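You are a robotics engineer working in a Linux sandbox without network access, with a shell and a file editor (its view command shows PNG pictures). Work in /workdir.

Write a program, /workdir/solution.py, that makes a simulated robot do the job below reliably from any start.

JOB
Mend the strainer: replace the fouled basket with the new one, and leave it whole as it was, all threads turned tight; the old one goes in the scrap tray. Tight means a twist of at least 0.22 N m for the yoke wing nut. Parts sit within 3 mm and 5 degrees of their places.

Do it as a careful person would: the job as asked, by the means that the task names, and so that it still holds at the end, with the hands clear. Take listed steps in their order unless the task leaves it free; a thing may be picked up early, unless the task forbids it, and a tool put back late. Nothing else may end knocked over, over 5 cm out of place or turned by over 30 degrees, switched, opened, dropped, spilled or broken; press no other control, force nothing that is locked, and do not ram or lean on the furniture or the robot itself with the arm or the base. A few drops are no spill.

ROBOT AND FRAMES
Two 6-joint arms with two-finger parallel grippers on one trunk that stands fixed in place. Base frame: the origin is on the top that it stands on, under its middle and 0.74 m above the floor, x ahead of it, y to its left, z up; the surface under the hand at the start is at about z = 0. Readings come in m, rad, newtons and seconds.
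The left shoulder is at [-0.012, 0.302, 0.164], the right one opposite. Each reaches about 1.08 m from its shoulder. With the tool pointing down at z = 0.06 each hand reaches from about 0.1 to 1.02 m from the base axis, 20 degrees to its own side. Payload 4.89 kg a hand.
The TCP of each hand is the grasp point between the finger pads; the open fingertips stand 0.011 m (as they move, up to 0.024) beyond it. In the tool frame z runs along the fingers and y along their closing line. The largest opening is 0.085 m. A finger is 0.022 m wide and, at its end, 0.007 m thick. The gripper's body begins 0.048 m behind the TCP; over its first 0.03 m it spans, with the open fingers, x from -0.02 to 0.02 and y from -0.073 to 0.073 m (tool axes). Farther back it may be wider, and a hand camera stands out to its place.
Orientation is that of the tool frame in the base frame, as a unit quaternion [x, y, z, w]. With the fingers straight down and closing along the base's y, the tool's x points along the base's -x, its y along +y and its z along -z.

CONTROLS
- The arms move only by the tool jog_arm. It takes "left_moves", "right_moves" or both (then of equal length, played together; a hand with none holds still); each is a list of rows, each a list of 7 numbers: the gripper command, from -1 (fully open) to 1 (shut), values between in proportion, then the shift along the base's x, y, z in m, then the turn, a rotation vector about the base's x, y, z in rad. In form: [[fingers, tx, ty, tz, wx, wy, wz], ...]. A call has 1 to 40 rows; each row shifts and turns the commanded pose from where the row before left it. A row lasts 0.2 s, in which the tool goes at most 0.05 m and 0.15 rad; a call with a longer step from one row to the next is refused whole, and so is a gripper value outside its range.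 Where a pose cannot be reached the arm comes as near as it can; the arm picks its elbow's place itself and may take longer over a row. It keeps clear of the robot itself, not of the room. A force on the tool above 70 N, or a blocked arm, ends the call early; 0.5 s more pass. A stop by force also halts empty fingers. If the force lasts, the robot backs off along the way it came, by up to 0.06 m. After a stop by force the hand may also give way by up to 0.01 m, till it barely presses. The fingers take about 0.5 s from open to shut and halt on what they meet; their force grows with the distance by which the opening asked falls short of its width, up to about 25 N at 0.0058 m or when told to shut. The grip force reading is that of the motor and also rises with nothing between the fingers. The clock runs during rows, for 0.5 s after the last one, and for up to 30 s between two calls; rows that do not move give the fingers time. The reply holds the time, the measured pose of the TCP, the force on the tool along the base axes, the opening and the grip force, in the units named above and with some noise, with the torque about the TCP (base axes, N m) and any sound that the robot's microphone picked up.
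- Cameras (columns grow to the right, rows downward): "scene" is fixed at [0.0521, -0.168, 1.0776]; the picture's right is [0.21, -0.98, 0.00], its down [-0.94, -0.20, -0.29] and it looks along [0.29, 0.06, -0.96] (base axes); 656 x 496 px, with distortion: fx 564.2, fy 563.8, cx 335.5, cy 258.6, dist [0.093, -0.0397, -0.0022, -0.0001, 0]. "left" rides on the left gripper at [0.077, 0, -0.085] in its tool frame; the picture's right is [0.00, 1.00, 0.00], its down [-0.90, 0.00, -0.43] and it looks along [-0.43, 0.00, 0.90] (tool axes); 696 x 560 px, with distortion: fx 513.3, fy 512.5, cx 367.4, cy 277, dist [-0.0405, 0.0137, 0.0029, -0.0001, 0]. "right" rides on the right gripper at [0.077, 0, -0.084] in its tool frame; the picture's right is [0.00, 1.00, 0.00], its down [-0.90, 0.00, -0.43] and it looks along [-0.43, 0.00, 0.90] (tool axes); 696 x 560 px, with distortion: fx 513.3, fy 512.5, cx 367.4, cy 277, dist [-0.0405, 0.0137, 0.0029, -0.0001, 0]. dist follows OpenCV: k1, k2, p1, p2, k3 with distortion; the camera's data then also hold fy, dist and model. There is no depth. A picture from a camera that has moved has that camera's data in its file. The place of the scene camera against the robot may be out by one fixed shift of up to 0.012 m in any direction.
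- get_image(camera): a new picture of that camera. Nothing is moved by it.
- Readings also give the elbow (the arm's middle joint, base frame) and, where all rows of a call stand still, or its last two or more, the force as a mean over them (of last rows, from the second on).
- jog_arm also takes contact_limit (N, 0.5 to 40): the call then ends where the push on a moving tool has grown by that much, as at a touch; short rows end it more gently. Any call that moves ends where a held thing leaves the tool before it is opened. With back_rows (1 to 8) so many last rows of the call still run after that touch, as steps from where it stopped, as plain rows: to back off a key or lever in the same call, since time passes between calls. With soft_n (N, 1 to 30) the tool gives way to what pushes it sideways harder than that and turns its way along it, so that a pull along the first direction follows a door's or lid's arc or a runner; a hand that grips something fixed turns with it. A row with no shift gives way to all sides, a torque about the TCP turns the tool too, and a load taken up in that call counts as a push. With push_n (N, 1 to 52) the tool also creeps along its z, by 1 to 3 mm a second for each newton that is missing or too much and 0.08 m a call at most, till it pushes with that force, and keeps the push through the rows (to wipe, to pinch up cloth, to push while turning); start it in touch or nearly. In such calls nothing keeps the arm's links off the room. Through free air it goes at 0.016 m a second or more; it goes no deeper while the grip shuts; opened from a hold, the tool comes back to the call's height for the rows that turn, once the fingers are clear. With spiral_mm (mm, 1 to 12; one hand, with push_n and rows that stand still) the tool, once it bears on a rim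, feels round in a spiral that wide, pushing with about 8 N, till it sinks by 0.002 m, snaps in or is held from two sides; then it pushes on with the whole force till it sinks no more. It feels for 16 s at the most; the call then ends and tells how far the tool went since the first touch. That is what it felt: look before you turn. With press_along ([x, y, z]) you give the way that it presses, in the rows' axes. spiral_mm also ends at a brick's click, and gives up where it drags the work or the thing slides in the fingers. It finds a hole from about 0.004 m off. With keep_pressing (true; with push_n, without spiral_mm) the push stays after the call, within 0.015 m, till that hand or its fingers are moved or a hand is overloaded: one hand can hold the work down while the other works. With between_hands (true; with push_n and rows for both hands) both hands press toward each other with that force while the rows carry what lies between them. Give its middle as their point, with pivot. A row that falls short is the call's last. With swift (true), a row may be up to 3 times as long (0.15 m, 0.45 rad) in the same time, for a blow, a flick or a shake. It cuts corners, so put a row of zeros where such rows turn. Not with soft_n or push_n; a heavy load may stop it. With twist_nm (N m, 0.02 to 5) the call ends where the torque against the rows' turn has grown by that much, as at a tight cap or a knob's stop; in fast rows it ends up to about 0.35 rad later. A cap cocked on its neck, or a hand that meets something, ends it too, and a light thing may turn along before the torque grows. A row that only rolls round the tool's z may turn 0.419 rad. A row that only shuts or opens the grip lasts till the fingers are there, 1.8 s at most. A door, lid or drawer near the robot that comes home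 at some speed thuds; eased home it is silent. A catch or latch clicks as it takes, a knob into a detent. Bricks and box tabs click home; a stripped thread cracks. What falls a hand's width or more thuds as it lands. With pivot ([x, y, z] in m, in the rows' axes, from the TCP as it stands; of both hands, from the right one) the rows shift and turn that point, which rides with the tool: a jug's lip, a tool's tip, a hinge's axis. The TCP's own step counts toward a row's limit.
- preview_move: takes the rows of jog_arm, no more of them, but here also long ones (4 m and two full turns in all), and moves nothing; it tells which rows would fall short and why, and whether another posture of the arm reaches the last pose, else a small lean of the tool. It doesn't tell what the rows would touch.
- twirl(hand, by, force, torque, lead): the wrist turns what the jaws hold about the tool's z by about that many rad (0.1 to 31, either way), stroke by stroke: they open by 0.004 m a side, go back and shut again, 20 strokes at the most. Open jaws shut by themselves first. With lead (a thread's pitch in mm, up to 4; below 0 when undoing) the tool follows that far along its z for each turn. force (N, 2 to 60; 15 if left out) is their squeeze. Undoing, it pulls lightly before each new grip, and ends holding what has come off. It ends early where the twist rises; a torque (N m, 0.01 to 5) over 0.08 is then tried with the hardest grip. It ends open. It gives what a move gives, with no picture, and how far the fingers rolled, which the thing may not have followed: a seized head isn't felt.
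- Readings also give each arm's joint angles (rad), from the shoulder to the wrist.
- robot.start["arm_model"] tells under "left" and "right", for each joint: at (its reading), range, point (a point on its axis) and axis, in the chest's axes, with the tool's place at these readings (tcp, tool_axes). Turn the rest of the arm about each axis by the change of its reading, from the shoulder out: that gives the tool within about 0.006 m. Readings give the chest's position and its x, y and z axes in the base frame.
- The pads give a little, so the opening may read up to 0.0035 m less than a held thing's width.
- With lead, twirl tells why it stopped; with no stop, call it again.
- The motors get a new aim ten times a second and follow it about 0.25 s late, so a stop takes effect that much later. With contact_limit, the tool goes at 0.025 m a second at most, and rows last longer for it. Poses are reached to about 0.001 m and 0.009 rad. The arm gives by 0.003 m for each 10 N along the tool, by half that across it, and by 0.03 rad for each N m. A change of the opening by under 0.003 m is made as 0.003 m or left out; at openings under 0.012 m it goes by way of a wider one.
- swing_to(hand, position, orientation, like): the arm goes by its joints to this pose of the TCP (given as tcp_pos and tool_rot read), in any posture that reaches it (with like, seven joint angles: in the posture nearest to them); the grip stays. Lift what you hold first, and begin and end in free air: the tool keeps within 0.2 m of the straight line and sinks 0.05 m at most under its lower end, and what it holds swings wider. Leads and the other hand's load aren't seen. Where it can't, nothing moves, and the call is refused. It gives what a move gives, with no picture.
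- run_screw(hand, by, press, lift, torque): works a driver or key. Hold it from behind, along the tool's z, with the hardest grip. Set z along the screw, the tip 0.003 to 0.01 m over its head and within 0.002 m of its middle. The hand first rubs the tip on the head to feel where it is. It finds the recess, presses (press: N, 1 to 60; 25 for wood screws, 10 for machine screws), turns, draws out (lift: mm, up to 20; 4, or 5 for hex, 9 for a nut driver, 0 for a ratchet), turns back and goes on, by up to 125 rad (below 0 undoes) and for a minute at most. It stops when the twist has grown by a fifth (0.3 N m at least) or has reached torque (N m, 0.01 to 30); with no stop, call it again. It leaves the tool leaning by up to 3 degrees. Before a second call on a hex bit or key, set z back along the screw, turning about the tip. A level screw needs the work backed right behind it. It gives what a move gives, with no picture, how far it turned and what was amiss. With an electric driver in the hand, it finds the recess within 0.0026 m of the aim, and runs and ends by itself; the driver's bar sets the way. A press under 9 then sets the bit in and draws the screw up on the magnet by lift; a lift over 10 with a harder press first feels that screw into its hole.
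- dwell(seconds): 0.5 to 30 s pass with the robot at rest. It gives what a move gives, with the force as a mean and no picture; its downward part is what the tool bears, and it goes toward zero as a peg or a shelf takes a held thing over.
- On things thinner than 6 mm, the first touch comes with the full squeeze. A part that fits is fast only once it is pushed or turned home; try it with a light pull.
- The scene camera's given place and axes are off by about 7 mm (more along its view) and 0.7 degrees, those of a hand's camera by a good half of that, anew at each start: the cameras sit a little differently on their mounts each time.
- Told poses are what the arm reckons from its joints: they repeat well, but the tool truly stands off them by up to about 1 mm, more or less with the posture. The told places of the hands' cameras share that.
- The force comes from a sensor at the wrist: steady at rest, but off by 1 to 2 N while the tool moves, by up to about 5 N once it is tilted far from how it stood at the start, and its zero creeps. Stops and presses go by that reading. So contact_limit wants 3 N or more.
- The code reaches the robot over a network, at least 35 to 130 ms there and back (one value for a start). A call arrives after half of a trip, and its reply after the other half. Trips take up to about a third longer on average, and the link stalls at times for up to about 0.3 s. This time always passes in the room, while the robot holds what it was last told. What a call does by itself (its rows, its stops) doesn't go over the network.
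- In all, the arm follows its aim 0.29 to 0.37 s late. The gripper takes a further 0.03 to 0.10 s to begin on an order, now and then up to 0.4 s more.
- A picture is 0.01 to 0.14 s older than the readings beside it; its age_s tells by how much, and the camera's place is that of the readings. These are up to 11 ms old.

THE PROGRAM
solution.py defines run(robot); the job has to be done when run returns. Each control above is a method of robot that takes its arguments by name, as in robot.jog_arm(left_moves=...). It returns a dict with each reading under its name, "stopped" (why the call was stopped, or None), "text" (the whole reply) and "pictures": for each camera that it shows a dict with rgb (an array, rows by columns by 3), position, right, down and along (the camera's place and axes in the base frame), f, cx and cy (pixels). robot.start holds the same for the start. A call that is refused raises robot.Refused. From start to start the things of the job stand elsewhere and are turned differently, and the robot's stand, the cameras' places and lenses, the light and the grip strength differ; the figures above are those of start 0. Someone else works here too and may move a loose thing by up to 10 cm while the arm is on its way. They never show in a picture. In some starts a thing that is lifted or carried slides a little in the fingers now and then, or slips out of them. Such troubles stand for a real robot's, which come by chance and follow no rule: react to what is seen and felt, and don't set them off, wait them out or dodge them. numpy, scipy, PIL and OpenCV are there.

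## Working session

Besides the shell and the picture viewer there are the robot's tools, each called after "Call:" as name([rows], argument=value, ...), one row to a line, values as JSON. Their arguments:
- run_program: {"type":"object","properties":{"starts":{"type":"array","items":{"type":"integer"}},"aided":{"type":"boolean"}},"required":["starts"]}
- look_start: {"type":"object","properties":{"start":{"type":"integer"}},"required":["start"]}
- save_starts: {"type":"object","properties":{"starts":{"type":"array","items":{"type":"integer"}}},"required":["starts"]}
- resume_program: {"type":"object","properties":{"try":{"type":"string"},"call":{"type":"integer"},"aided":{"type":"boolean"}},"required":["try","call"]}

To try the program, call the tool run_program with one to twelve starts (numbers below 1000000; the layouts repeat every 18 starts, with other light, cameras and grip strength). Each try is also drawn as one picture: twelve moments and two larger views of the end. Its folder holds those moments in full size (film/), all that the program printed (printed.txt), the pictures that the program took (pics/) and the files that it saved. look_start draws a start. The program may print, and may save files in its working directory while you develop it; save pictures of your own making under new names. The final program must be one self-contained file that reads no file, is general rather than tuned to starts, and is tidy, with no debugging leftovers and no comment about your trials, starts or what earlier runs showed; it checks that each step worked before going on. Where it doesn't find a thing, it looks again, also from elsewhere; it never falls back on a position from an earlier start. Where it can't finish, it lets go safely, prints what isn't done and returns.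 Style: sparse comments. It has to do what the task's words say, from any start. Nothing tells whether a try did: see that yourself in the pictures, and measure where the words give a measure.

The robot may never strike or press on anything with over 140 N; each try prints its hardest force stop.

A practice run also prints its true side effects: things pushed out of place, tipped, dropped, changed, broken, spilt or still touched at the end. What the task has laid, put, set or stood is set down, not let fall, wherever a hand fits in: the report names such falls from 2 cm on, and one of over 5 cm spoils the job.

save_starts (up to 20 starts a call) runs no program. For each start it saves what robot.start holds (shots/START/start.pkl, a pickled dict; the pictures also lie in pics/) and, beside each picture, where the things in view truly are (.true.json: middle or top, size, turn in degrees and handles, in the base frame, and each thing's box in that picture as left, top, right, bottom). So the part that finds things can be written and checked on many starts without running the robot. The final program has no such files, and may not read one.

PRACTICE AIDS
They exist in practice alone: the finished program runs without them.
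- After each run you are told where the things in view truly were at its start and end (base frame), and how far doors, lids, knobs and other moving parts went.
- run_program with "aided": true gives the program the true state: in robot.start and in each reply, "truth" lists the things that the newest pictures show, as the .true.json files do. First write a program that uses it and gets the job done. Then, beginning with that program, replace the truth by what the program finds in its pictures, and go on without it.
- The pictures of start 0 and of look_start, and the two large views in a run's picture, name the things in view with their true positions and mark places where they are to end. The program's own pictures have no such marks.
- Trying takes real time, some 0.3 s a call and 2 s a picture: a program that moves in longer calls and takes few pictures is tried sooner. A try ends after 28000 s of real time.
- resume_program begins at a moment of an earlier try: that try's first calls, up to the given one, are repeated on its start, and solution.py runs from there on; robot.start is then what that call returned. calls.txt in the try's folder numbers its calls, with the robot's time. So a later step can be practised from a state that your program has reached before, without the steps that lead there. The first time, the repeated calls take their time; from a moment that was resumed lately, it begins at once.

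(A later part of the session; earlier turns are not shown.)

View /workdir/pics/m0.png

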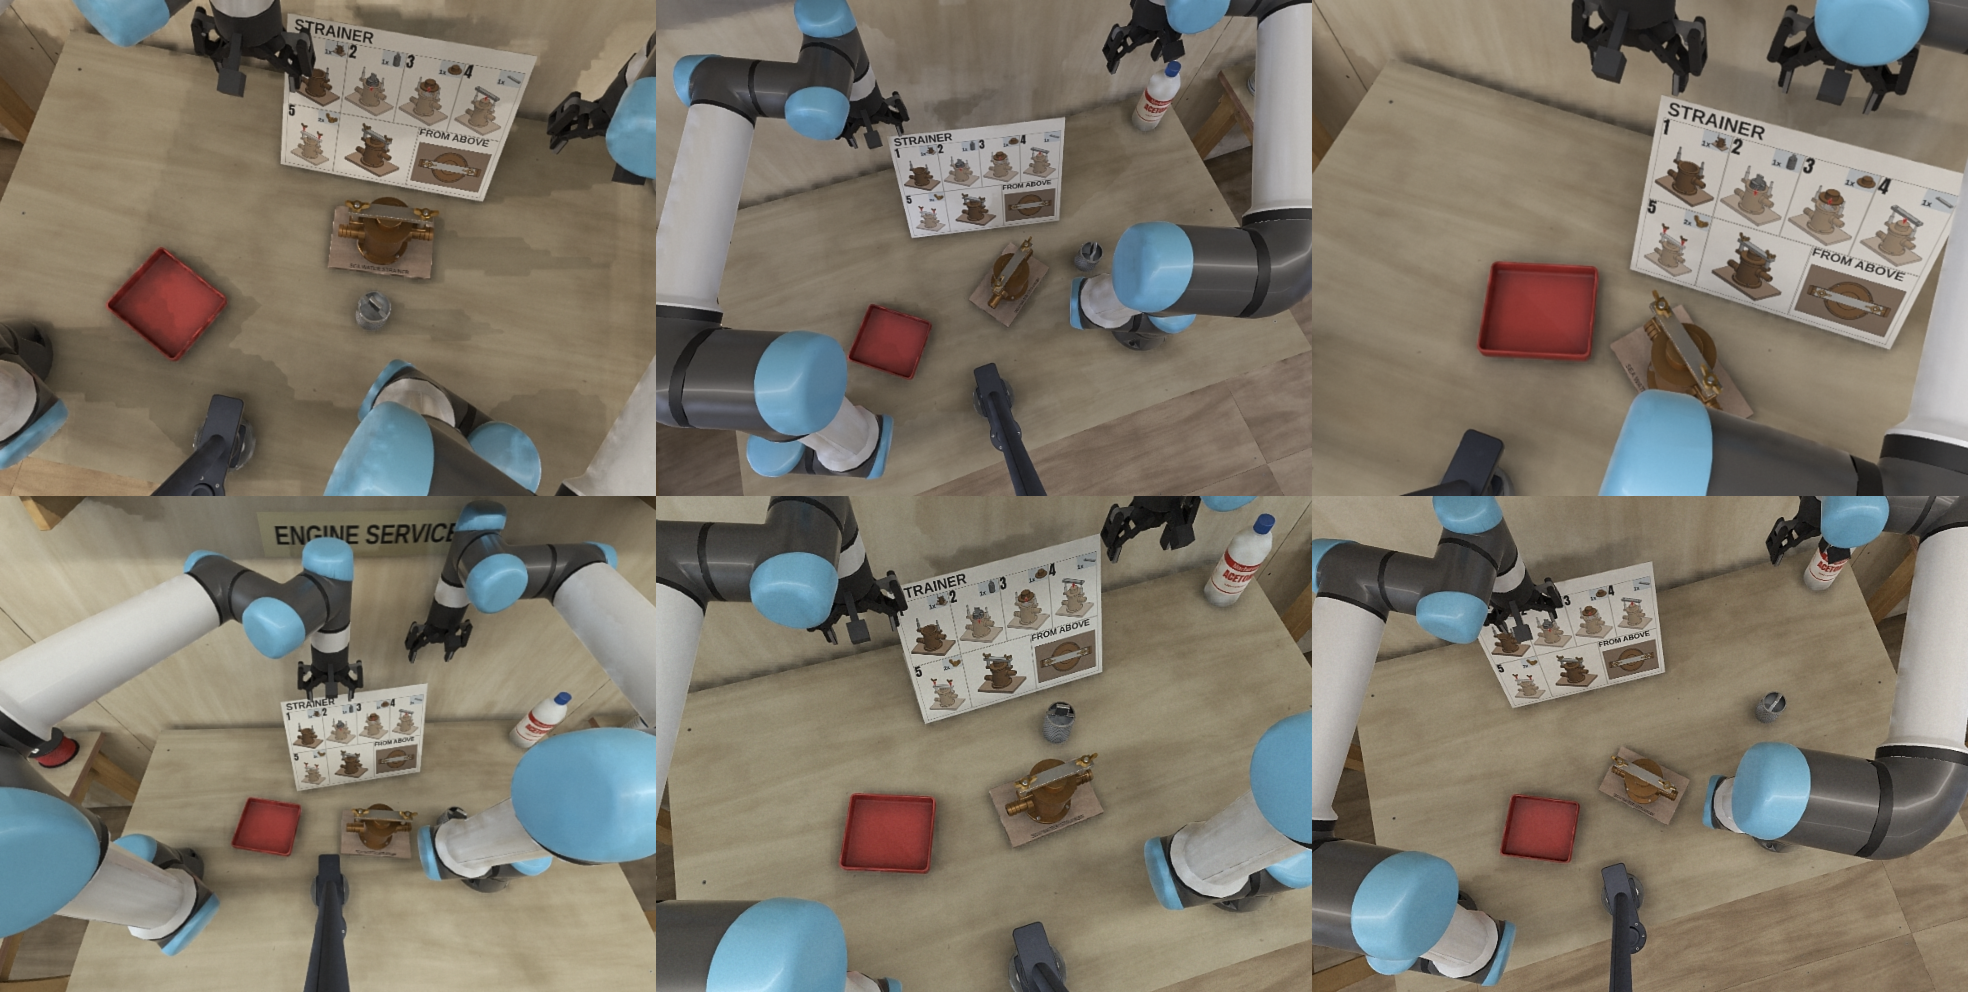

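View /workdir/pics/m1.png

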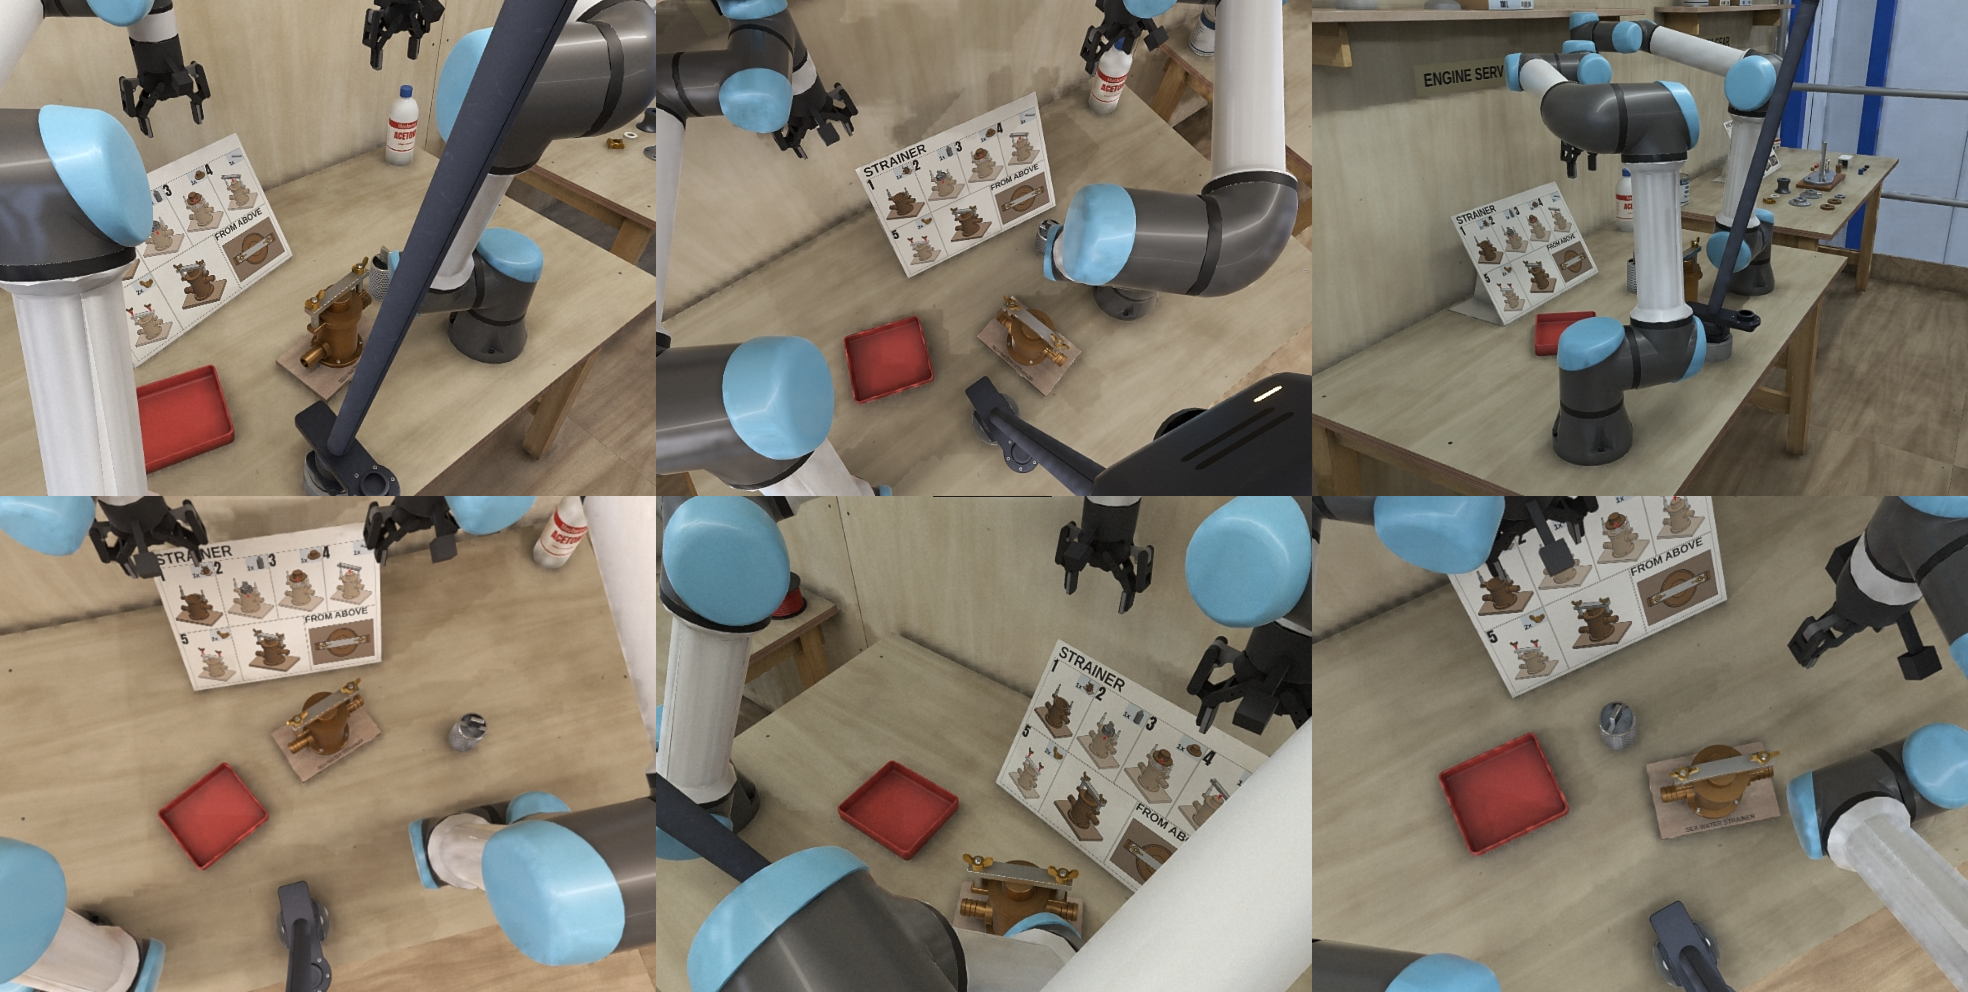

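View /workdir/pics/m2.png

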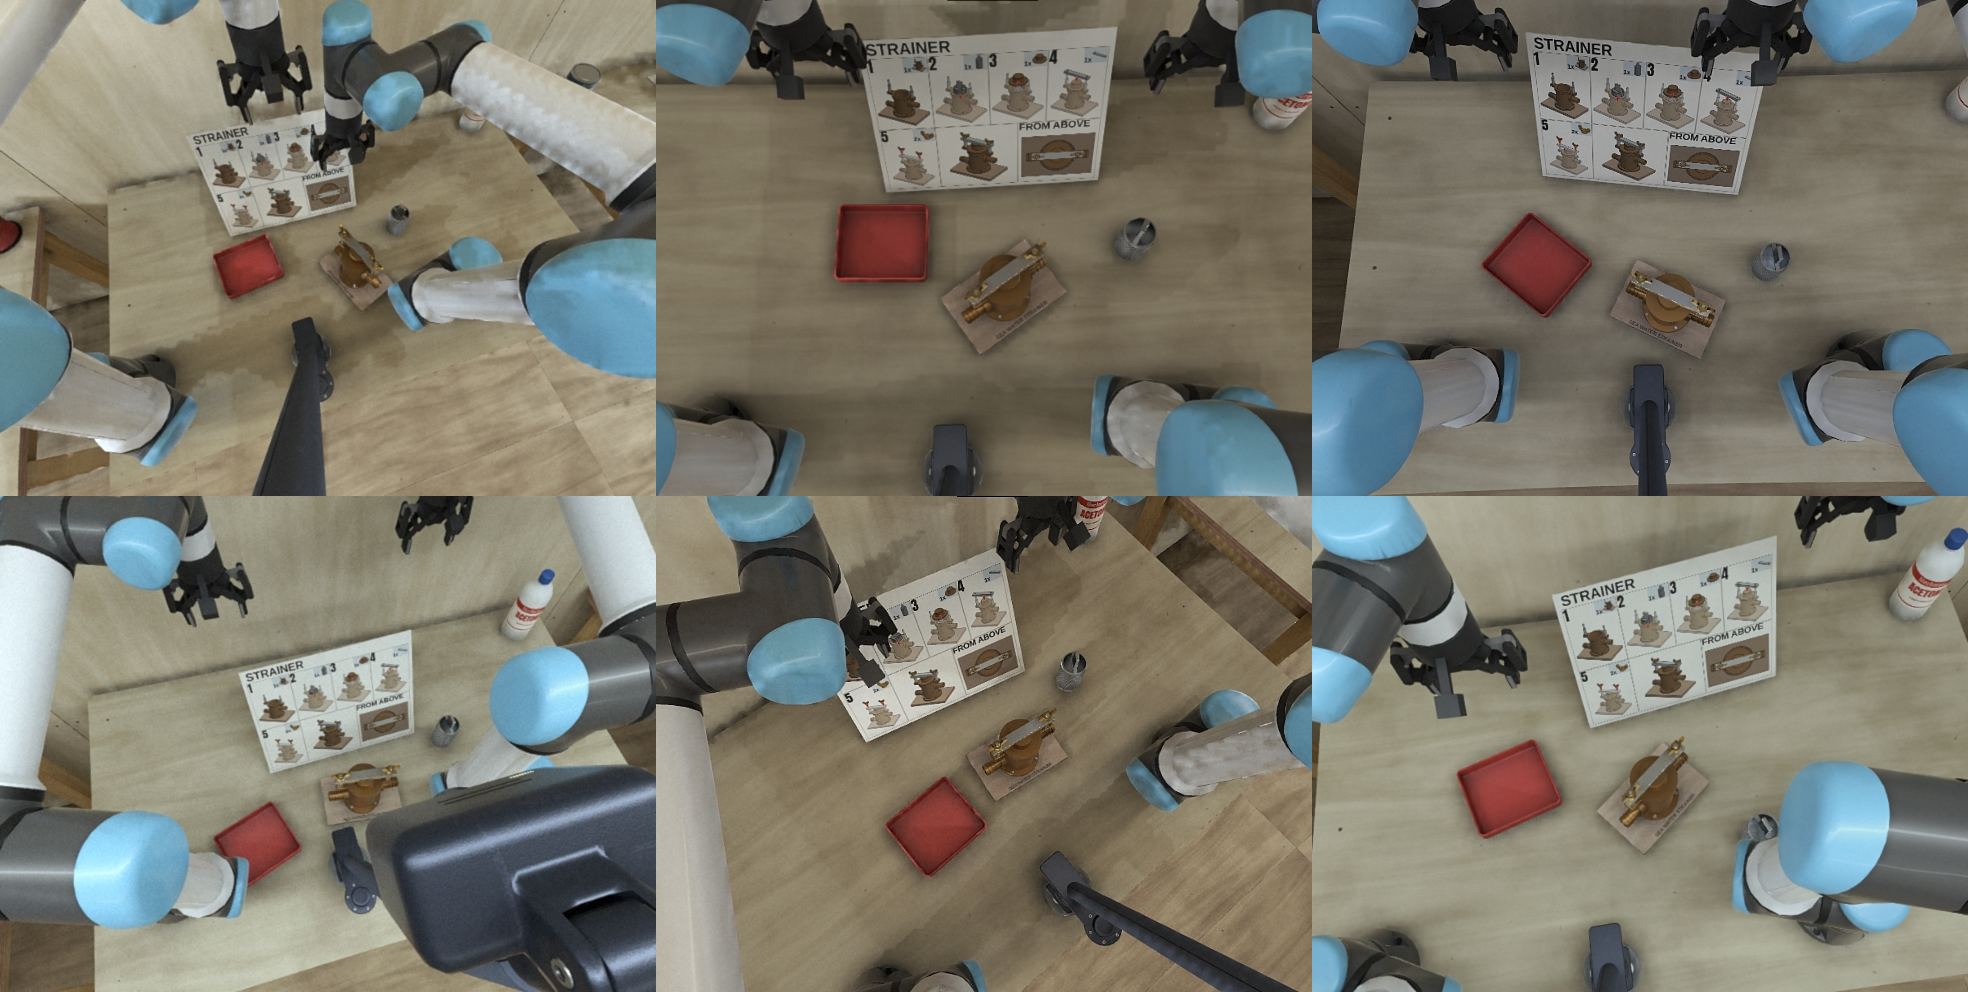

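```bash
cd /workdir; python3 -c "
import json,pickle
for i in range(18):
    t=json.load(open(f'shots/{i}/pics/000_scene.true.json'))
    d=pickle.load(open(f'shots/{i}/start.pkl','rb'))
    print(i, d['left_tcp_pos'], d['right_tcp_pos'], d['chest position'], d['pictures']['scene']['position'], d['pictures']['scene']['f'])
    for th in t['things']:
        print('   ',th['name'],th.get('centre',th.get('top')),th['size'],th['yaw'],th.get('foot_top_z'))
"
```

```text
0 [0.4747, 0.0112, 0.4197] [0.4656, -0.4334, 0.4065] [0.0001, -0.0, 0.1639] [ 0.0521 -0.168   1.0776] 564.2
    strainer pot [0.425, -0.201, 0.094] [0.2, 0.13, 0.188] -85.0 [0.0, 0.188]
    new basket [0.276, -0.208, 0.061] [0.058, 0.058, 0.121] -121.0 [0.0, 0.121]
    strainer lid [0.425, -0.201, 0.139] [0.088, 0.088, 0.04] -85.0 [0.119, 0.159]
    clamp yoke [0.425, -0.201, 0.165] [0.144, 0.022, 0.012] -85.0 [0.159, 0.171]
    yoke wing nut [0.42, -0.144, 0.183] [0.042, 0.018, 0.023] -85.0 [0.171, 0.194]
    yoke wing nut [0.43, -0.259, 0.183] [0.042, 0.018, 0.023] -85.0 [0.171, 0.194]
    scrap tray [0.217, 0.17, 0.004] [0.16, 0.14] -116.0 None
    leaflet [0.648, -0.175, 0.133] [0.42, 0.193, 0.265] -89.0 [0.0, 0.265]
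1 [0.5577, 0.0666, 0.367] [0.5127, -0.465, 0.4314] [0.0001, 0.0002, 0.164] [-0.0162  0.0211  1.1151] 426.7
    strainer pot [0.263, -0.135, 0.094] [0.2, 0.13, 0.188] -54.0 [0.0, 0.188]
    new basket [0.257, -0.354, 0.061] [0.058, 0.058, 0.121] 154.0 [0.0, 0.121]
    strainer lid [0.263, -0.135, 0.139] [0.088, 0.088, 0.04] -54.0 [0.119, 0.159]
    clamp yoke [0.263, -0.135, 0.165] [0.144, 0.022, 0.012] -54.0 [0.159, 0.171]
    yoke wing nut [0.229, -0.088, 0.183] [0.042, 0.018, 0.023] -54.0 [0.171, 0.194]
    yoke wing nut [0.298, -0.182, 0.183] [0.042, 0.018, 0.023] -54.0 [0.171, 0.194]
    scrap tray [0.215, 0.203, 0.004] [0.16, 0.14] -126.0 None
    leaflet [0.531, -0.145, 0.133] [0.42, 0.193, 0.265] -101.0 [0.0, 0.265]
    acetone bottle [0.622, -0.7, 0.11] [0.08, 0.08, 0.22] -110.0 [0.0, 0.22]
2 [0.4687, -0.0743, 0.3985] [0.5129, -0.282, 0.3981] [0.0001, -0.0, 0.1639] [-0.0194 -0.262   1.0192] 676.9
    strainer pot [0.254, -0.211, 0.094] [0.2, 0.13, 0.188] -130.0 [0.0, 0.188]
    strainer lid [0.254, -0.211, 0.139] [0.088, 0.088, 0.04] -130.0 [0.119, 0.159]
    clamp yoke [0.254, -0.211, 0.165] [0.144, 0.022, 0.012] -130.0 [0.159, 0.171]
    yoke wing nut [0.291, -0.166, 0.183] [0.042, 0.018, 0.023] -130.0 [0.171, 0.194]
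    yoke wing nut [0.217, -0.256, 0.183] [0.042, 0.018, 0.023] -130.0 [0.171, 0.194]
    scrap tray [0.283, 0.029, 0.004] [0.16, 0.14] -74.0 None
    leaflet [0.5, -0.285, 0.133] [0.42, 0.193, 0.265] -89.0 [0.0, 0.265]
    scrap tray [0.283, 0.029, 0.015] [0.17, 0.15, 0.03] -74.0 [0.0, 0.03]
3 [0.3877, -0.0167, 0.3431] [0.5139, -0.2825, 0.3427] [0.0002, 0.0, 0.164] [-0.081  -0.0043  0.8323] 272.3
    strainer pot [0.148, -0.138, 0.094] [0.2, 0.13, 0.188] -95.0 [0.0, 0.188]
    new basket [0.167, -0.358, 0.061] [0.058, 0.058, 0.121] -127.0 [0.0, 0.121]
    strainer lid [0.148, -0.138, 0.139] [0.088, 0.088, 0.04] -95.0 [0.119, 0.159]
    clamp yoke [0.148, -0.138, 0.165] [0.144, 0.022, 0.012] -95.0 [0.159, 0.171]
    yoke wing nut [0.154, -0.081, 0.183] [0.042, 0.018, 0.023] -95.0 [0.171, 0.194]
    yoke wing nut [0.143, -0.196, 0.183] [0.042, 0.018, 0.023] -95.0 [0.171, 0.194]
    scrap tray [0.181, 0.179, 0.004] [0.16, 0.14] -102.0 None
    leaflet [0.418, -0.096, 0.133] [0.42, 0.193, 0.265] -82.0 [0.0, 0.265]
    scrap tray [0.181, 0.179, 0.015] [0.17, 0.15, 0.03] -102.0 [0.0, 0.03]
4 [0.5468, 0.1255, 0.357] [0.5751, -0.3487, 0.3519] [-0.0, 0.0001, 0.1637] [0.0154 0.0845 1.0379] 518.6
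    strainer pot [0.296, -0.124, 0.094] [0.2, 0.13, 0.188] -85.0 [0.0, 0.188]
    new basket [0.441, -0.199, 0.061] [0.058, 0.058, 0.121] -115.0 [0.0, 0.121]
    strainer lid [0.296, -0.124, 0.139] [0.088, 0.088, 0.04] -85.0 [0.119, 0.159]
    clamp yoke [0.296, -0.124, 0.165] [0.144, 0.022, 0.012] -85.0 [0.159, 0.171]
    yoke wing nut [0.291, -0.066, 0.183] [0.042, 0.018, 0.023] -85.0 [0.171, 0.194]
    yoke wing nut [0.301, -0.181, 0.183] [0.042, 0.018, 0.023] -85.0 [0.171, 0.194]
    scrap tray [0.322, 0.195, 0.004] [0.16, 0.14] -110.0 None
    leaflet [0.643, -0.138, 0.133] [0.42, 0.193, 0.265] -89.0 [0.0, 0.265]
    scrap tray [0.322, 0.195, 0.015] [0.17, 0.15, 0.03] -110.0 [0.0, 0.03]
    acetone bottle [0.672, -0.7, 0.11] [0.08, 0.08, 0.22] -110.0 [0.0, 0.22]
5 [0.561, 0.0141, 0.3482] [0.5292, -0.5095, 0.387] [0.0001, 0.0001, 0.1639] [ 0.074  -0.0819  1.1278] 434.6
    strainer pot [0.243, -0.122, 0.094] [0.2, 0.13, 0.188] -133.0 [0.0, 0.188]
    new basket [0.341, -0.486, 0.061] [0.058, 0.058, 0.121] -50.0 [0.0, 0.121]
    strainer lid [0.243, -0.122, 0.139] [0.088, 0.088, 0.04] -133.0 [0.119, 0.159]
    clamp yoke [0.243, -0.122, 0.165] [0.144, 0.022, 0.012] -133.0 [0.159, 0.171]
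    yoke wing nut [0.283, -0.08, 0.183] [0.042, 0.018, 0.023] -133.0 [0.171, 0.194]
    yoke wing nut [0.203, -0.165, 0.183] [0.042, 0.018, 0.023] -133.0 [0.171, 0.194]
    scrap tray [0.209, 0.154, 0.004] [0.16, 0.14] -113.0 None
    leaflet [0.629, -0.055, 0.133] [0.42, 0.193, 0.265] -92.0 [0.0, 0.265]
    acetone bottle [0.672, -0.75, 0.11] [0.08, 0.08, 0.22] -110.0 [0.0, 0.22]
6 [0.5584, -0.0546, 0.3586] [0.4275, -0.4614, 0.4278] [-0.0001, 0.0001, 0.1638] [-0.3104  0.2508  0.7953] 521.9
    strainer pot [0.199, -0.154, 0.094] [0.2, 0.13, 0.188] -79.0 [0.0, 0.188]
    new basket [0.272, -0.334, 0.061] [0.058, 0.058, 0.121] 177.0 [0.0, 0.121]
    strainer lid [0.199, -0.154, 0.139] [0.088, 0.088, 0.04] -79.0 [0.119, 0.159]
    clamp yoke [0.199, -0.154, 0.165] [0.144, 0.022, 0.012] -79.0 [0.159, 0.171]
    yoke wing nut [0.189, -0.097, 0.183] [0.042, 0.018, 0.023] -79.0 [0.171, 0.194]
    yoke wing nut [0.21, -0.211, 0.183] [0.042, 0.018, 0.023] -79.0 [0.171, 0.194]
    scrap tray [0.243, 0.154, 0.004] [0.16, 0.14] -104.0 None
    leaflet [0.532, -0.018, 0.133] [0.42, 0.193, 0.265] -77.0 [0.0, 0.265]
7 [0.5609, -0.0096, 0.3407] [0.3926, -0.5487, 0.3687] [0.0001, 0.0, 0.1641] [-0.065   0.0624  1.056 ] 460.9
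    strainer pot [0.087, -0.153, 0.094] [0.2, 0.13, 0.188] -166.0 [0.0, 0.188]
    new basket [0.26, -0.342, 0.061] [0.058, 0.058, 0.121] 25.0 [0.0, 0.121]
    strainer lid [0.087, -0.152, 0.139] [0.088, 0.088, 0.04] -166.0 [0.119, 0.159]
    clamp yoke [0.087, -0.154, 0.165] [0.144, 0.022, 0.012] -166.0 [0.159, 0.171]
    yoke wing nut [0.144, -0.139, 0.183] [0.042, 0.018, 0.023] -166.0 [0.171, 0.194]
    yoke wing nut [0.031, -0.167, 0.183] [0.042, 0.018, 0.023] -166.0 [0.171, 0.194]
    scrap tray [0.239, 0.119, 0.004] [0.16, 0.14] -108.0 None
    leaflet [0.455, -0.235, 0.133] [0.42, 0.193, 0.265] -97.0 [0.0, 0.265]
    acetone bottle [0.522, -0.75, 0.11] [0.08, 0.08, 0.22] -110.0 [0.0, 0.22]
8 [0.3838, -0.0589, 0.3788] [0.5127, -0.2816, 0.4345] [-0.0002, -0.0, 0.1642] [-0.5241  1.3231  0.7777] 676.9
    strainer pot [0.144, -0.154, 0.094] [0.2, 0.13, 0.188] -93.0 [0.0, 0.188]
    new basket [0.325, -0.236, 0.061] [0.058, 0.058, 0.121] -120.0 [0.0, 0.121]
    strainer lid [0.145, -0.153, 0.139] [0.088, 0.088, 0.04] -93.0 [0.119, 0.159]
    clamp yoke [0.143, -0.155, 0.165] [0.144, 0.022, 0.012] -93.0 [0.159, 0.171]
    yoke wing nut [0.141, -0.212, 0.183] [0.042, 0.018, 0.023] -94.0 [0.171, 0.194]
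    scrap tray [0.334, 0.104, 0.004] [0.16, 0.14] -54.0 None
    leaflet [0.592, -0.084, 0.133] [0.42, 0.193, 0.265] -92.0 [0.0, 0.265]
    scrap tray [0.334, 0.104, 0.015] [0.17, 0.15, 0.03] -54.0 [0.0, 0.03]
9 [0.5575, 0.0628, 0.3816] [0.477, -0.2949, 0.4047] [-0.0001, 0.0001, 0.1641] [ 0.0224 -0.0616  1.0381] 500.8
    strainer pot [0.366, -0.132, 0.094] [0.2, 0.13, 0.188] -70.0 [0.0, 0.188]
    new basket [0.285, -0.414, 0.061] [0.058, 0.058, 0.121] 60.0 [0.0, 0.121]
    strainer lid [0.366, -0.132, 0.139] [0.088, 0.088, 0.04] -70.0 [0.119, 0.159]
    clamp yoke [0.366, -0.132, 0.165] [0.144, 0.022, 0.012] -70.0 [0.159, 0.171]
    yoke wing nut [0.347, -0.077, 0.183] [0.042, 0.018, 0.023] -70.0 [0.171, 0.194]
    yoke wing nut [0.386, -0.187, 0.183] [0.042, 0.018, 0.023] -70.0 [0.171, 0.194]
    scrap tray [0.248, 0.129, 0.004] [0.16, 0.14] -64.0 None
    leaflet [0.614, -0.091, 0.133] [0.42, 0.193, 0.265] -94.0 [0.0, 0.265]
10 [0.5588, -0.0449, 0.3728] [0.3202, -0.3502, 0.4366] [-0.0001, 0.0002, 0.1642] [-0.18   -0.3872  0.8709] 581.5
    strainer pot [0.191, -0.164, 0.094] [0.2, 0.13, 0.188] -63.0 [0.0, 0.188]
    new basket [0.193, -0.351, 0.061] [0.058, 0.058, 0.121] 121.0 [0.0, 0.121]
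    strainer lid [0.191, -0.164, 0.139] [0.088, 0.088, 0.04] -63.0 [0.119, 0.159]
    clamp yoke [0.191, -0.164, 0.165] [0.144, 0.022, 0.012] -63.0 [0.159, 0.171]
    yoke wing nut [0.165, -0.112, 0.183] [0.042, 0.018, 0.023] -63.0 [0.171, 0.194]
    yoke wing nut [0.218, -0.215, 0.183] [0.042, 0.018, 0.023] -63.0 [0.171, 0.194]
    scrap tray [0.252, 0.143, 0.004] [0.16, 0.14] -89.0 None
    leaflet [0.474, -0.181, 0.133] [0.42, 0.193, 0.265] -100.0 [0.0, 0.265]
11 [0.4717, -0.0507, 0.4326] [0.2348, -0.3099, 0.3877] [0.0, -0.0001, 0.164] [0.0694 0.0286 1.0591] 647.3
    strainer pot [0.204, -0.165, 0.094] [0.2, 0.13, 0.188] -107.0 [0.0, 0.188]
    new basket [0.366, -0.075, 0.061] [0.058, 0.058, 0.121] 125.0 [0.0, 0.121]
    strainer lid [0.204, -0.165, 0.139] [0.088, 0.088, 0.04] -107.0 [0.119, 0.159]
    clamp yoke [0.204, -0.165, 0.165] [0.144, 0.022, 0.012] -107.0 [0.159, 0.171]
    yoke wing nut [0.221, -0.11, 0.183] [0.042, 0.018, 0.023] -107.0 [0.171, 0.194]
    yoke wing nut [0.187, -0.221, 0.183] [0.042, 0.018, 0.023] -107.0 [0.171, 0.194]
    scrap tray [0.36, 0.139, 0.004] [0.16, 0.14] -93.0 None
    leaflet [0.598, -0.156, 0.133] [0.42, 0.193, 0.265] -92.0 [0.0, 0.265]
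12 [0.3814, -0.0677, 0.4331] [0.3736, -0.202, 0.2718] [-0.0, -0.0, 0.1642] [-0.0949 -0.0204  0.823 ] 287.9
    strainer pot [0.182, -0.187, 0.094] [0.2, 0.13, 0.188] -158.0 [0.0, 0.188]
    new basket [0.295, -0.362, 0.061] [0.058, 0.058, 0.121] 22.0 [0.0, 0.121]
    strainer lid [0.182, -0.186, 0.139] [0.088, 0.088, 0.04] -158.0 [0.119, 0.159]
    clamp yoke [0.181, -0.188, 0.165] [0.144, 0.022, 0.012] -158.0 [0.159, 0.171]
    yoke wing nut [0.235, -0.165, 0.183] [0.042, 0.018, 0.023] -158.0 [0.171, 0.194]
    yoke wing nut [0.128, -0.209, 0.183] [0.042, 0.018, 0.023] -158.0 [0.171, 0.194]
    scrap tray [0.299, 0.111, 0.004] [0.16, 0.14] -82.0 None
    leaflet [0.514, -0.064, 0.133] [0.42, 0.193, 0.265] -91.0 [0.0, 0.265]
    scrap tray [0.299, 0.111, 0.015] [0.17, 0.15, 0.03] -82.0 [0.0, 0.03]
13 [0.5372, 0.1618, 0.3633] [0.5069, -0.3438, 0.3785] [0.0002, 0.0001, 0.164] [ 0.0621 -0.0652  1.0587] 575.9
    strainer pot [0.303, -0.094, 0.094] [0.2, 0.13, 0.188] -55.0 [0.0, 0.188]
    new basket [0.396, -0.34, 0.061] [0.058, 0.058, 0.121] 149.0 [0.0, 0.121]
    strainer lid [0.303, -0.094, 0.139] [0.088, 0.088, 0.04] -55.0 [0.119, 0.159]
    clamp yoke [0.303, -0.094, 0.165] [0.144, 0.022, 0.012] -55.0 [0.159, 0.171]
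    yoke wing nut [0.27, -0.046, 0.183] [0.042, 0.018, 0.023] -55.0 [0.171, 0.194]
    yoke wing nut [0.336, -0.141, 0.183] [0.042, 0.018, 0.023] -55.0 [0.171, 0.194]
    scrap tray [0.408, 0.132, 0.004] [0.16, 0.14] -91.0 None
    leaflet [0.622, -0.075, 0.133] [0.42, 0.193, 0.265] -88.0 [0.0, 0.265]
    scrap tray [0.408, 0.132, 0.015] [0.17, 0.15, 0.03] -91.0 [0.0, 0.03]
14 [0.5032, 0.2478, 0.3684] [0.4552, -0.1354, 0.4239] [0.0, -0.0001, 0.1638] [0.0244 0.0099 1.0522] 517.9
    strainer pot [0.189, -0.042, 0.094] [0.2, 0.13, 0.188] -117.0 [0.0, 0.188]
    new basket [0.271, -0.248, 0.061] [0.058, 0.058, 0.121] -175.0 [0.0, 0.121]
    strainer lid [0.189, -0.042, 0.139] [0.088, 0.088, 0.04] -117.0 [0.119, 0.159]
    clamp yoke [0.189, -0.042, 0.165] [0.144, 0.022, 0.012] -117.0 [0.159, 0.171]
    yoke wing nut [0.215, 0.01, 0.183] [0.042, 0.018, 0.023] -117.0 [0.171, 0.194]
    yoke wing nut [0.163, -0.094, 0.183] [0.042, 0.018, 0.023] -117.0 [0.171, 0.194]
    scrap tray [0.283, 0.22, 0.004] [0.16, 0.14] -130.0 None
    leaflet [0.552, -0.003, 0.133] [0.42, 0.193, 0.265] -97.0 [0.0, 0.265]
    scrap tray [0.283, 0.22, 0.015] [0.17, 0.15, 0.03] -130.0 [0.0, 0.03]
15 [0.4518, 0.1453, 0.438] [0.5516, -0.3115, 0.4153] [-0.0, -0.0, 0.1641] [-0.1391  0.0748  1.063 ] 406.0
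    strainer pot [0.167, -0.08, 0.094] [0.2, 0.13, 0.188] -96.0 [0.0, 0.188]
    new basket [0.274, -0.349, 0.061] [0.058, 0.058, 0.121] 177.0 [0.0, 0.121]
    strainer lid [0.167, -0.08, 0.139] [0.088, 0.088, 0.04] -96.0 [0.119, 0.159]
    clamp yoke [0.167, -0.08, 0.165] [0.144, 0.022, 0.012] -96.0 [0.159, 0.171]
    yoke wing nut [0.172, -0.022, 0.183] [0.042, 0.018, 0.023] -96.0 [0.171, 0.194]
    yoke wing nut [0.161, -0.138, 0.183] [0.042, 0.018, 0.023] -96.0 [0.171, 0.194]
    scrap tray [0.111, 0.205, 0.004] [0.16, 0.14] -71.0 None
    leaflet [0.398, -0.066, 0.133] [0.42, 0.193, 0.265] -88.0 [0.0, 0.265]
16 [0.4668, 0.0855, 0.4025] [0.4878, -0.2773, 0.36] [0.0, 0.0001, 0.1641] [0.0984 0.135  0.993 ] 441.8
    strainer pot [0.291, -0.108, 0.094] [0.2, 0.13, 0.188] -97.0 [0.0, 0.188]
    new basket [0.366, -0.333, 0.061] [0.058, 0.058, 0.121] 144.0 [0.0, 0.121]
    strainer lid [0.291, -0.108, 0.139] [0.088, 0.088, 0.04] -97.0 [0.119, 0.159]
    clamp yoke [0.291, -0.108, 0.165] [0.144, 0.022, 0.012] -97.0 [0.159, 0.171]
    yoke wing nut [0.298, -0.05, 0.183] [0.042, 0.018, 0.023] -97.0 [0.171, 0.194]
    yoke wing nut [0.285, -0.165, 0.183] [0.042, 0.018, 0.023] -97.0 [0.171, 0.194]
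    scrap tray [0.276, 0.133, 0.004] [0.16, 0.14] -87.0 None
    leaflet [0.587, -0.08, 0.133] [0.42, 0.193, 0.265] -102.0 [0.0, 0.265]
    scrap tray [0.276, 0.133, 0.015] [0.17, 0.15, 0.03] -87.0 [0.0, 0.03]
17 [0.3746, 0.1022, 0.4417] [0.553, -0.4298, 0.4173] [0.0002, 0.0001, 0.164] [ 0.009  -0.0754  1.0903] 545.3
    strainer pot [0.31, -0.12, 0.094] [0.2, 0.13, 0.188] -50.0 [0.0, 0.188]
    new basket [0.2, -0.307, 0.061] [0.058, 0.058, 0.121] -161.0 [0.0, 0.121]
    strainer lid [0.31, -0.12, 0.139] [0.088, 0.088, 0.04] -50.0 [0.119, 0.159]
    clamp yoke [0.31, -0.12, 0.165] [0.144, 0.022, 0.012] -50.0 [0.159, 0.171]
    yoke wing nut [0.273, -0.075, 0.183] [0.042, 0.018, 0.023] -50.0 [0.171, 0.194]
    yoke wing nut [0.347, -0.164, 0.183] [0.042, 0.018, 0.023] -50.0 [0.171, 0.194]
    scrap tray [0.368, 0.166, 0.004] [0.16, 0.14] -73.0 None
    leaflet [0.607, -0.201, 0.133] [0.42, 0.193, 0.265] -81.0 [0.0, 0.265]
    scrap tray [0.368, 0.166, 0.015] [0.17, 0.15, 0.03] -73.0 [0.0, 0.03]
```

```bash
mkdir -p /workdir/dev; cd /workdir; cat > dev/base.py <<'EOF'
import numpy as np, cv2, json
from scipy.spatial.transform import Rotation as Rot

def down(yaw):
    return Rot.from_euler('z', yaw) * Rot.from_quat([0, 1, 0, 0])

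class Arm:
    def __init__(s, robot, hand):
        s.r = robot; s.h = hand; s.last = robot.start; s.g = -1.0
    def pos(s): return np.array(s.last[s.h + '_tcp_pos'])
    def rot(s): return Rot.from_quat(s.last[s.h + '_tool_rot'])
    def show(s, tag=''):
        l = s.last; h = s.h
        print(tag, 't', l['clock'], 'p', l[h+'_tcp_pos'], 'rv', np.round((s.rot()*down(0).inv()).as_rotvec(), 3), 'F', l[h+'_contact_force'], 'M', l[h+'_moment'], 'w', l[h+'_width'], l[h+'_finger_force'], 'stop', l['stopped'])
    def jog(s, rows, **k):
        s.last = s.r.jog_arm(**{s.h + '_moves': [[float(x) for x in r] for r in rows]}, **k)
        s.g = rows[-1][0]
        return s.last
    def move(s, p=None, R=None, g=None, step=0.04, astep=0.14, **k):
        g = s.g if g is None else g
        d = np.zeros(3) if p is None else np.array(p) - s.pos()
        w = np.zeros(3) if R is None else (R * s.rot().inv()).as_rotvec()
        n = max(1, int(np.ceil(max(np.linalg.norm(d) / step, np.linalg.norm(w) / astep))))
        while n > 0:
            m = min(n, 40)
            s.jog([[g, *(d / n), *(w / n)]] * m, **k)
            if s.last['stopped']: break
            d = d * (1 - m / n); w = w * (1 - m / n); n -= m
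        return s.last
    def grip(s, width):
        g = float(np.clip(1 - 2 * width / 0.085, -1, 1))
        return s.jog([[g, 0, 0, 0, 0, 0, 0]])
    def pic(s, cam=None):
        cam = cam or s.h
        s.last = s.r.get_image(camera=cam)
        return s.last['pictures'][cam]
    def lookat(s, target, dist, yaw, pitch):
        # pitch: camera's view from straight down, leaning forward
        R = down(yaw) * Rot.from_euler('y', pitch - np.arctan2(0.43, 0.9))
        al = R.apply([-0.43, 0, 0.9]); al /= np.linalg.norm(al)
        if True:
            R = Rot.from_euler('z', yaw) * Rot.from_euler('y', -(pitch - np.arctan2(0.43, 0.9))) * down(0)
            al = R.apply([-0.43, 0, 0.9]); al /= np.linalg.norm(al)
        p = np.array(target) - al * dist - R.apply([0.077, 0, -0.084])
        return p, R

def thing(t, name):
    return [x for x in t if x['name'] == name]
EOF
cat dev/base.py > solution.py; cat >> solution.py <<'EOF'

def run(robot):
    print(robot.start.keys())
    print(robot.start['truth'])
    a = Arm(robot, 'right'); b = Arm(robot, 'left')
    b.move([0.40, 0.35, 0.42]); b.show()
    a.last = b.last
    c = np.array([0.425, -0.201, 0.16])
    a.move([0.43, -0.3, 0.40]); a.show()
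    print(a.last['text']); print(a.last['pictures'].keys())
    for tgt, dist, yaw, pitch in [([0.63,-0.07,0.13],0.27,0,0.7),([0.63,-0.27,0.13],0.27,0,0.7),(c,0.2,0,0.2),(c,0.2,0,0.9), (c,0.2,1.57,0.9),([0.276,-0.208,0.1],0.2,1.57,0.3),([0.276,-0.208,0.09],0.2,1.57,0.9)]:
        p, R = a.lookat(tgt, dist, yaw, pitch)
        print(p)
        a.move([p[0],p[1],0.33],R); a.move(p, R); a.show()
        a.pic()
        a.move(a.pos()*[1,1,0]+[0,0,0.33])
    print(a.last['text']); print(a.last['truth'])
EOF
```

```text
(no output)
```

Call:
run_program(starts=[0], aided=true)

```text
start 0: the program crashed; ended at 7 s after 5 calls; force stops 0; side effects: none; picture: runs/002_start0/film.png
truly, at the start (base frame, m): strainer pot middle [0.425, -0.201, 0.094], turned -85.0 degrees; new basket middle [0.276, -0.208, 0.061], turned -121.0 degrees; strainer lid middle [0.425, -0.201, 0.139], turned -85.0 degrees; clamp yoke middle [0.425, -0.201, 0.165], turned -85.0 degrees; yoke wing nut middle [0.42, -0.144, 0.183], turned -85.0 degrees; yoke wing nut middle [0.43, -0.259, 0.183], turned -85.0 degrees; scrap tray top [0.217, 0.17, 0.004], turned -116.0 degrees; leaflet middle [0.648, -0.175, 0.133], turned -89.0 degrees
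truly, at the end (base frame, m): strainer pot middle [0.425, -0.201, 0.094], turned -85.0 degrees; new basket middle [0.276, -0.208, 0.061], turned -121.0 degrees; strainer lid middle [0.425, -0.201, 0.139], turned -85.0 degrees; clamp yoke middle [0.425, -0.201, 0.165], turned -85.0 degrees; yoke wing nut middle [0.42, -0.144, 0.183], turned -85.0 degrees; yoke wing nut middle [0.43, -0.259, 0.183], turned -85.0 degrees; scrap tray top [0.217, 0.17, 0.004], turned -116.0 degrees; leaflet middle [0.648, -0.175, 0.133], turned -89.0 degrees
0.425, -0.201, 0.139], 'size': [0.088, 0.088, 0.04], 'yaw': -85.0, 'tilt': 0, 'foot_top_z': [0.119, 0.159]}, {'name': 'clamp yoke', 'centre': [0.425, -0.201, 0.165], 'size': [0.144, 0.022, 0.012], 'yaw': -85.0, 'tilt': 0, 'foot_top_z': [0.159, 0.171]}, {'name': 'yoke wing nut', 'centre': [0.42, -0.144, 0.183], 'size': [0.042, 0.018, 0.023], 'yaw': -85.0, 'tilt': 0, 'foot_top_z': [0.171, 0.194]}, {'name': 'yoke wing nut', 'centre': [0.43, -0.259, 0.183], 'size': [0.042, 0.018, 0.023], 'yaw': -85.0, 'tilt': 0, 'foot_top_z': [0.171, 0.194]}, {'name': 'scrap tray', 'top': [0.217, 0.17, 0.004], 'size': [0.16, 0.14], 'yaw': -116.0}, {'name': 'leaflet', 'centre': [0.648, -0.175, 0.133], 'size': [0.42, 0.193, 0.265], 'yaw': -89.0, 'tilt': 0, 'foot_top_z': [0.0, 0.265]}]
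 t 2.5 p [0.3996, 0.3494, 0.4197] rv [-0.004 -0.002  0.   ] F [-0.5, -0.7, 0.4] M [0.09, -0.06, 0.0] w 0.0851 0.0 stop None
 t 4.0 p [0.4301, -0.2999, 0.4002] rv [-0.004 -0.002  0.   ] F [0.2, -0.2, 0.1] M [0.04, 0.02, 0.0] w 0.0851 0.1 stop None
clock: 4.0
left_tcp_pos: [0.3996, 0.3493, 0.4197]
left_tool_rot: [0.0, 1.0, 0.0, 0.0]
left_contact_force: [0.0, -0.6, 0.3]
left_moment: [0.08, 0.0, -0.01]
left_width: 0.0851
left_finger_force: 0.0
left_joint angles: [-0.192, -0.38, 0.0, 1.684, 1.304, 1.571, -0.192]
left_elbow: [-0.094, 0.383, 0.559]
right_tcp_pos: [0.4301, -0.2999, 0.4002]
right_tool_rot: [0.0, 1.0, -0.002, 0.001]
right_contact_force: [0.2, -0.2, 0.1]
right_moment: [0.04, 0.02, 0.0]
right_width: 0.0851
right_finger_force: 0.1
right_joint angles: [-0.035, -0.288, 0.0, 1.677, 1.391, 1.574, -0.035]
right_elbow: [-0.0601, -0.4091, 0.5721]
right joints allow a turn about the tool's z of: [2.967, -2.967]
chest position: [0.0001, -0.0, 0.1639]
chest axes: [[1.0, 0.0, 0.0], [0.0, 1.0, 0.0], [0.0, 0.0, 1.0]]
dict_keys([])
[ 0.55171582 -0.07        0.27457842]
 t 7.2 p [0.5517, -0.0702, 0.2748] rv [ 0.004 -0.259 -0.002] F [0.9, -0.5, 0.1] M [0.07, 0.12, 0.07] w 0.0851 0.1 stop None
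Traceback (most recent call last):
  File "solution.py", line 64, in run
    a.move(a.pos()*[1,1,0]+[0,0,0.33])
           ~~~~~^^
  File "solution.py", line 10, in pos
    def pos(s): return np.array(s.last[s.h + '_tcp_pos'])
                                ~~~~~~^^^^^^^^^^^^^^^^^^
KeyError: 'right_tcp_pos'
```

```bash
cd /workdir; python3 - <<'EOF'
for f in ['dev/base.py','solution.py']:
    s=open(f).read()
    s=s.replace("""        s.last = s.r.get_image(camera=cam)
        return s.last['pictures'][cam]""","""        s.img = s.r.get_image(camera=cam)
        return s.img['pictures'][cam]""")
    s=s.replace("print(a.last['text']); print(a.last['truth'])","print(a.img.keys(), a.img['text']); print(a.img['truth'])").replace("    print(robot.start['truth'])\n","").replace("    print(a.last['text']); print(a.last['pictures'].keys())\n","")
    open(f,'w').write(s)
EOF
ls runs/002_start0 runs/002_start0/*/; cat runs/002_start0/calls.txt
```

```text
runs/002_start0:
calls.txt
film
film.png
pics
printed.txt
solution.py

runs/002_start0/film/:
00_0s.png
01_0s.png
02_0s.png
03_6s.png
04_6s.png
05_6s.png
06_6s.png
07_6s.png
08_6s.png
09_7s.png
10_7s.png
11_7s.png

runs/002_start0/pics/:
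000_left.json
000_left.png
000_right.json
000_right.png
000_scene.json
000_scene.png
006_right.json
006_right.png
1 2.5 s jog_arm
2 4.0 s jog_arm
3 6.1 s jog_arm
4 7.2 s jog_arm
5 7.3 s get_image
```

Call:
run_program(starts=[0], aided=true)

```text
start 0: the program ran to its end; ended at 36 s after 30 calls; force stops 0; side effects: none; picture: runs/003_start0/film.png
truly, at the start (base frame, m): strainer pot middle [0.425, -0.201, 0.094], turned -85.0 degrees; new basket middle [0.276, -0.208, 0.061], turned -121.0 degrees; strainer lid middle [0.425, -0.201, 0.139], turned -85.0 degrees; clamp yoke middle [0.425, -0.201, 0.165], turned -85.0 degrees; yoke wing nut middle [0.42, -0.144, 0.183], turned -85.0 degrees; yoke wing nut middle [0.43, -0.259, 0.183], turned -85.0 degrees; scrap tray top [0.217, 0.17, 0.004], turned -116.0 degrees; leaflet middle [0.648, -0.175, 0.133], turned -89.0 degrees
truly, at the end (base frame, m): strainer pot middle [0.425, -0.201, 0.094], turned -85.0 degrees; new basket middle [0.276, -0.208, 0.061], turned -121.0 degrees; strainer lid middle [0.425, -0.201, 0.139], turned -85.0 degrees; clamp yoke middle [0.425, -0.201, 0.165], turned -85.0 degrees; yoke wing nut middle [0.42, -0.144, 0.183], turned -85.0 degrees; yoke wing nut middle [0.43, -0.259, 0.183], turned -85.0 degrees; scrap tray top [0.217, 0.17, 0.004], turned -116.0 degrees; leaflet middle [0.648, -0.175, 0.133], turned -89.0 degrees
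  ] F [-0.5, -0.5, 0.8] M [0.07, -0.07, -0.01] w 0.0851 0.0 stop None
 t 4.0 p [0.4299, -0.2997, 0.3999] rv [-0.004 -0.002  0.   ] F [0.1, -0.2, 0.1] M [0.04, 0.01, 0.01] w 0.0851 0.1 stop None
[ 0.55171582 -0.07        0.27457842]
 t 7.2 p [0.552, -0.07, 0.2754] rv [ 0.004 -0.255  0.   ] F [0.7, -0.2, 0.1] M [0.02, 0.09, 0.04] w 0.0851 0.1 stop None
[ 0.55171582 -0.27        0.27457842]
 t 11.2 p [0.5522, -0.2697, 0.2749] rv [-0.002 -0.257  0.002] F [1.2, -0.6, 0.0] M [0.08, 0.16, 0.07] w 0.0851 0.1 stop None
[ 0.43952061 -0.201       0.25580627]
 t 15.0 p [0.4392, -0.2009, 0.2552] rv [-0.004  0.251 -0.004] F [-1.0, 0.6, 0.6] M [-0.09, -0.16, 0.02] w 0.0851 0.0 stop None
[ 0.37438588 -0.201       0.24263111]
 t 19.4 p [0.3744, -0.2007, 0.2424] rv [ 0.    -0.454  0.004] F [1.6, -0.5, -0.5] M [0.07, 0.15, 0.08] w 0.0851 0.2 stop None
[ 0.42495969 -0.2516141   0.24263111]
 t 25.2 p [0.4254, -0.2518, 0.2424] rv [ 0.362 -0.362  1.542] F [-1.2, 0.2, -0.9] M [0.04, -0.13, -0.04] w 0.0851 0.1 stop None
[ 0.27600389 -0.2031166   0.19677728]
 t 29.8 p [0.2758, -0.2031, 0.1961] rv [-0.109  0.118  1.566] F [0.1, 0.1, 0.8] M [0.03, 0.01, 0.03] w 0.0851 0.1 stop None
[ 0.27595969 -0.2586141   0.17263111]
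 t 34.6 p [0.2757, -0.2592, 0.1723] rv [ 0.356 -0.351  1.545] F [-1.1, 0.2, -0.8] M [0.04, -0.11, -0.05] w 0.0851 0.2 stop None
dict_keys(['stopped', 'text', 'taken', 'truth', 'pictures']) taken
[{'name': 'strainer pot', 'centre': [0.425, -0.201, 0.094], 'size': [0.2, 0.13, 0.188], 'yaw': -85.0, 'tilt': 0, 'foot_top_z': [0.0, 0.188]}, {'name': 'new basket', 'centre': [0.276, -0.208, 0.061], 'size': [0.058, 0.058, 0.121], 'yaw': -121.0, 'tilt': 0, 'foot_top_z': [0.0, 0.121]}, {'name': 'strainer lid', 'centre': [0.425, -0.201, 0.139], 'size': [0.088, 0.088, 0.04], 'yaw': -85.0, 'tilt': 0, 'foot_top_z': [0.119, 0.159]}, {'name': 'clamp yoke', 'centre': [0.425, -0.201, 0.165], 'size': [0.144, 0.022, 0.012], 'yaw': -85.0, 'tilt': 0, 'foot_top_z': [0.159, 0.171]}, {'name': 'yoke wing nut', 'centre': [0.42, -0.144, 0.183], 'size': [0.042, 0.018, 0.023], 'yaw': -85.0, 'tilt': 0, 'foot_top_z': [0.171, 0.194]}, {'name': 'yoke wing nut', 'centre': [0.43, -0.259, 0.183], 'size': [0.042, 0.018, 0.023], 'yaw': -85.0, 'tilt': 0, 'foot_top_z': [0.171, 0.194]}, {'name': 'scrap tray', 'top': [0.217, 0.17, 0.004], 'size': [0.16, 0.14], 'yaw': -116.0}, {'name': 'leaflet', 'centre': [0.648, -0.175, 0.133], 'size': [0.42, 0.193, 0.265], 'yaw': -89.0, 'tilt': 0, 'foot_top_z': [0.0, 0.265]}]
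```

```bash
cd /workdir; ls runs/003_start0/pics; cat > dev/mont.py <<'EOF'
import sys
from PIL import Image
out=sys.argv[1]; cols=int(sys.argv[2]); sc=float(sys.argv[3]); fs=sys.argv[4:]
ims=[Image.open(f).convert('RGB') for f in fs]
w=int(max(i.width for i in ims)*sc); h=int(max(i.height for i in ims)*sc)
m=Image.new('RGB',(w*cols,h*((len(ims)+cols-1)//cols)))
for k,i in enumerate(ims): m.paste(i.resize((int(i.width*sc),int(i.height*sc)),Image.LANCZOS),((k%cols)*w,(k//cols)*h))
m.save(out)
EOF
fs=($(ls runs/003_start0/pics/*_right.png | tail -n +2)); python3 dev/mont.py pics/a.png 2 1.3 ${fs[@]:0:2};  python3 dev/mont.py pics/b.png 3 0.95 ${fs[@]:2:5}
```

```text
000_left.json
000_left.png
000_right.json
000_right.png
000_scene.json
000_scene.png
006_right.json
006_right.png
011_right.json
011_right.png
015_right.json
015_right.png
020_right.json
020_right.png
025_right.json
025_right.png
030_right.json
030_right.png
034_right.json
034_right.png
```

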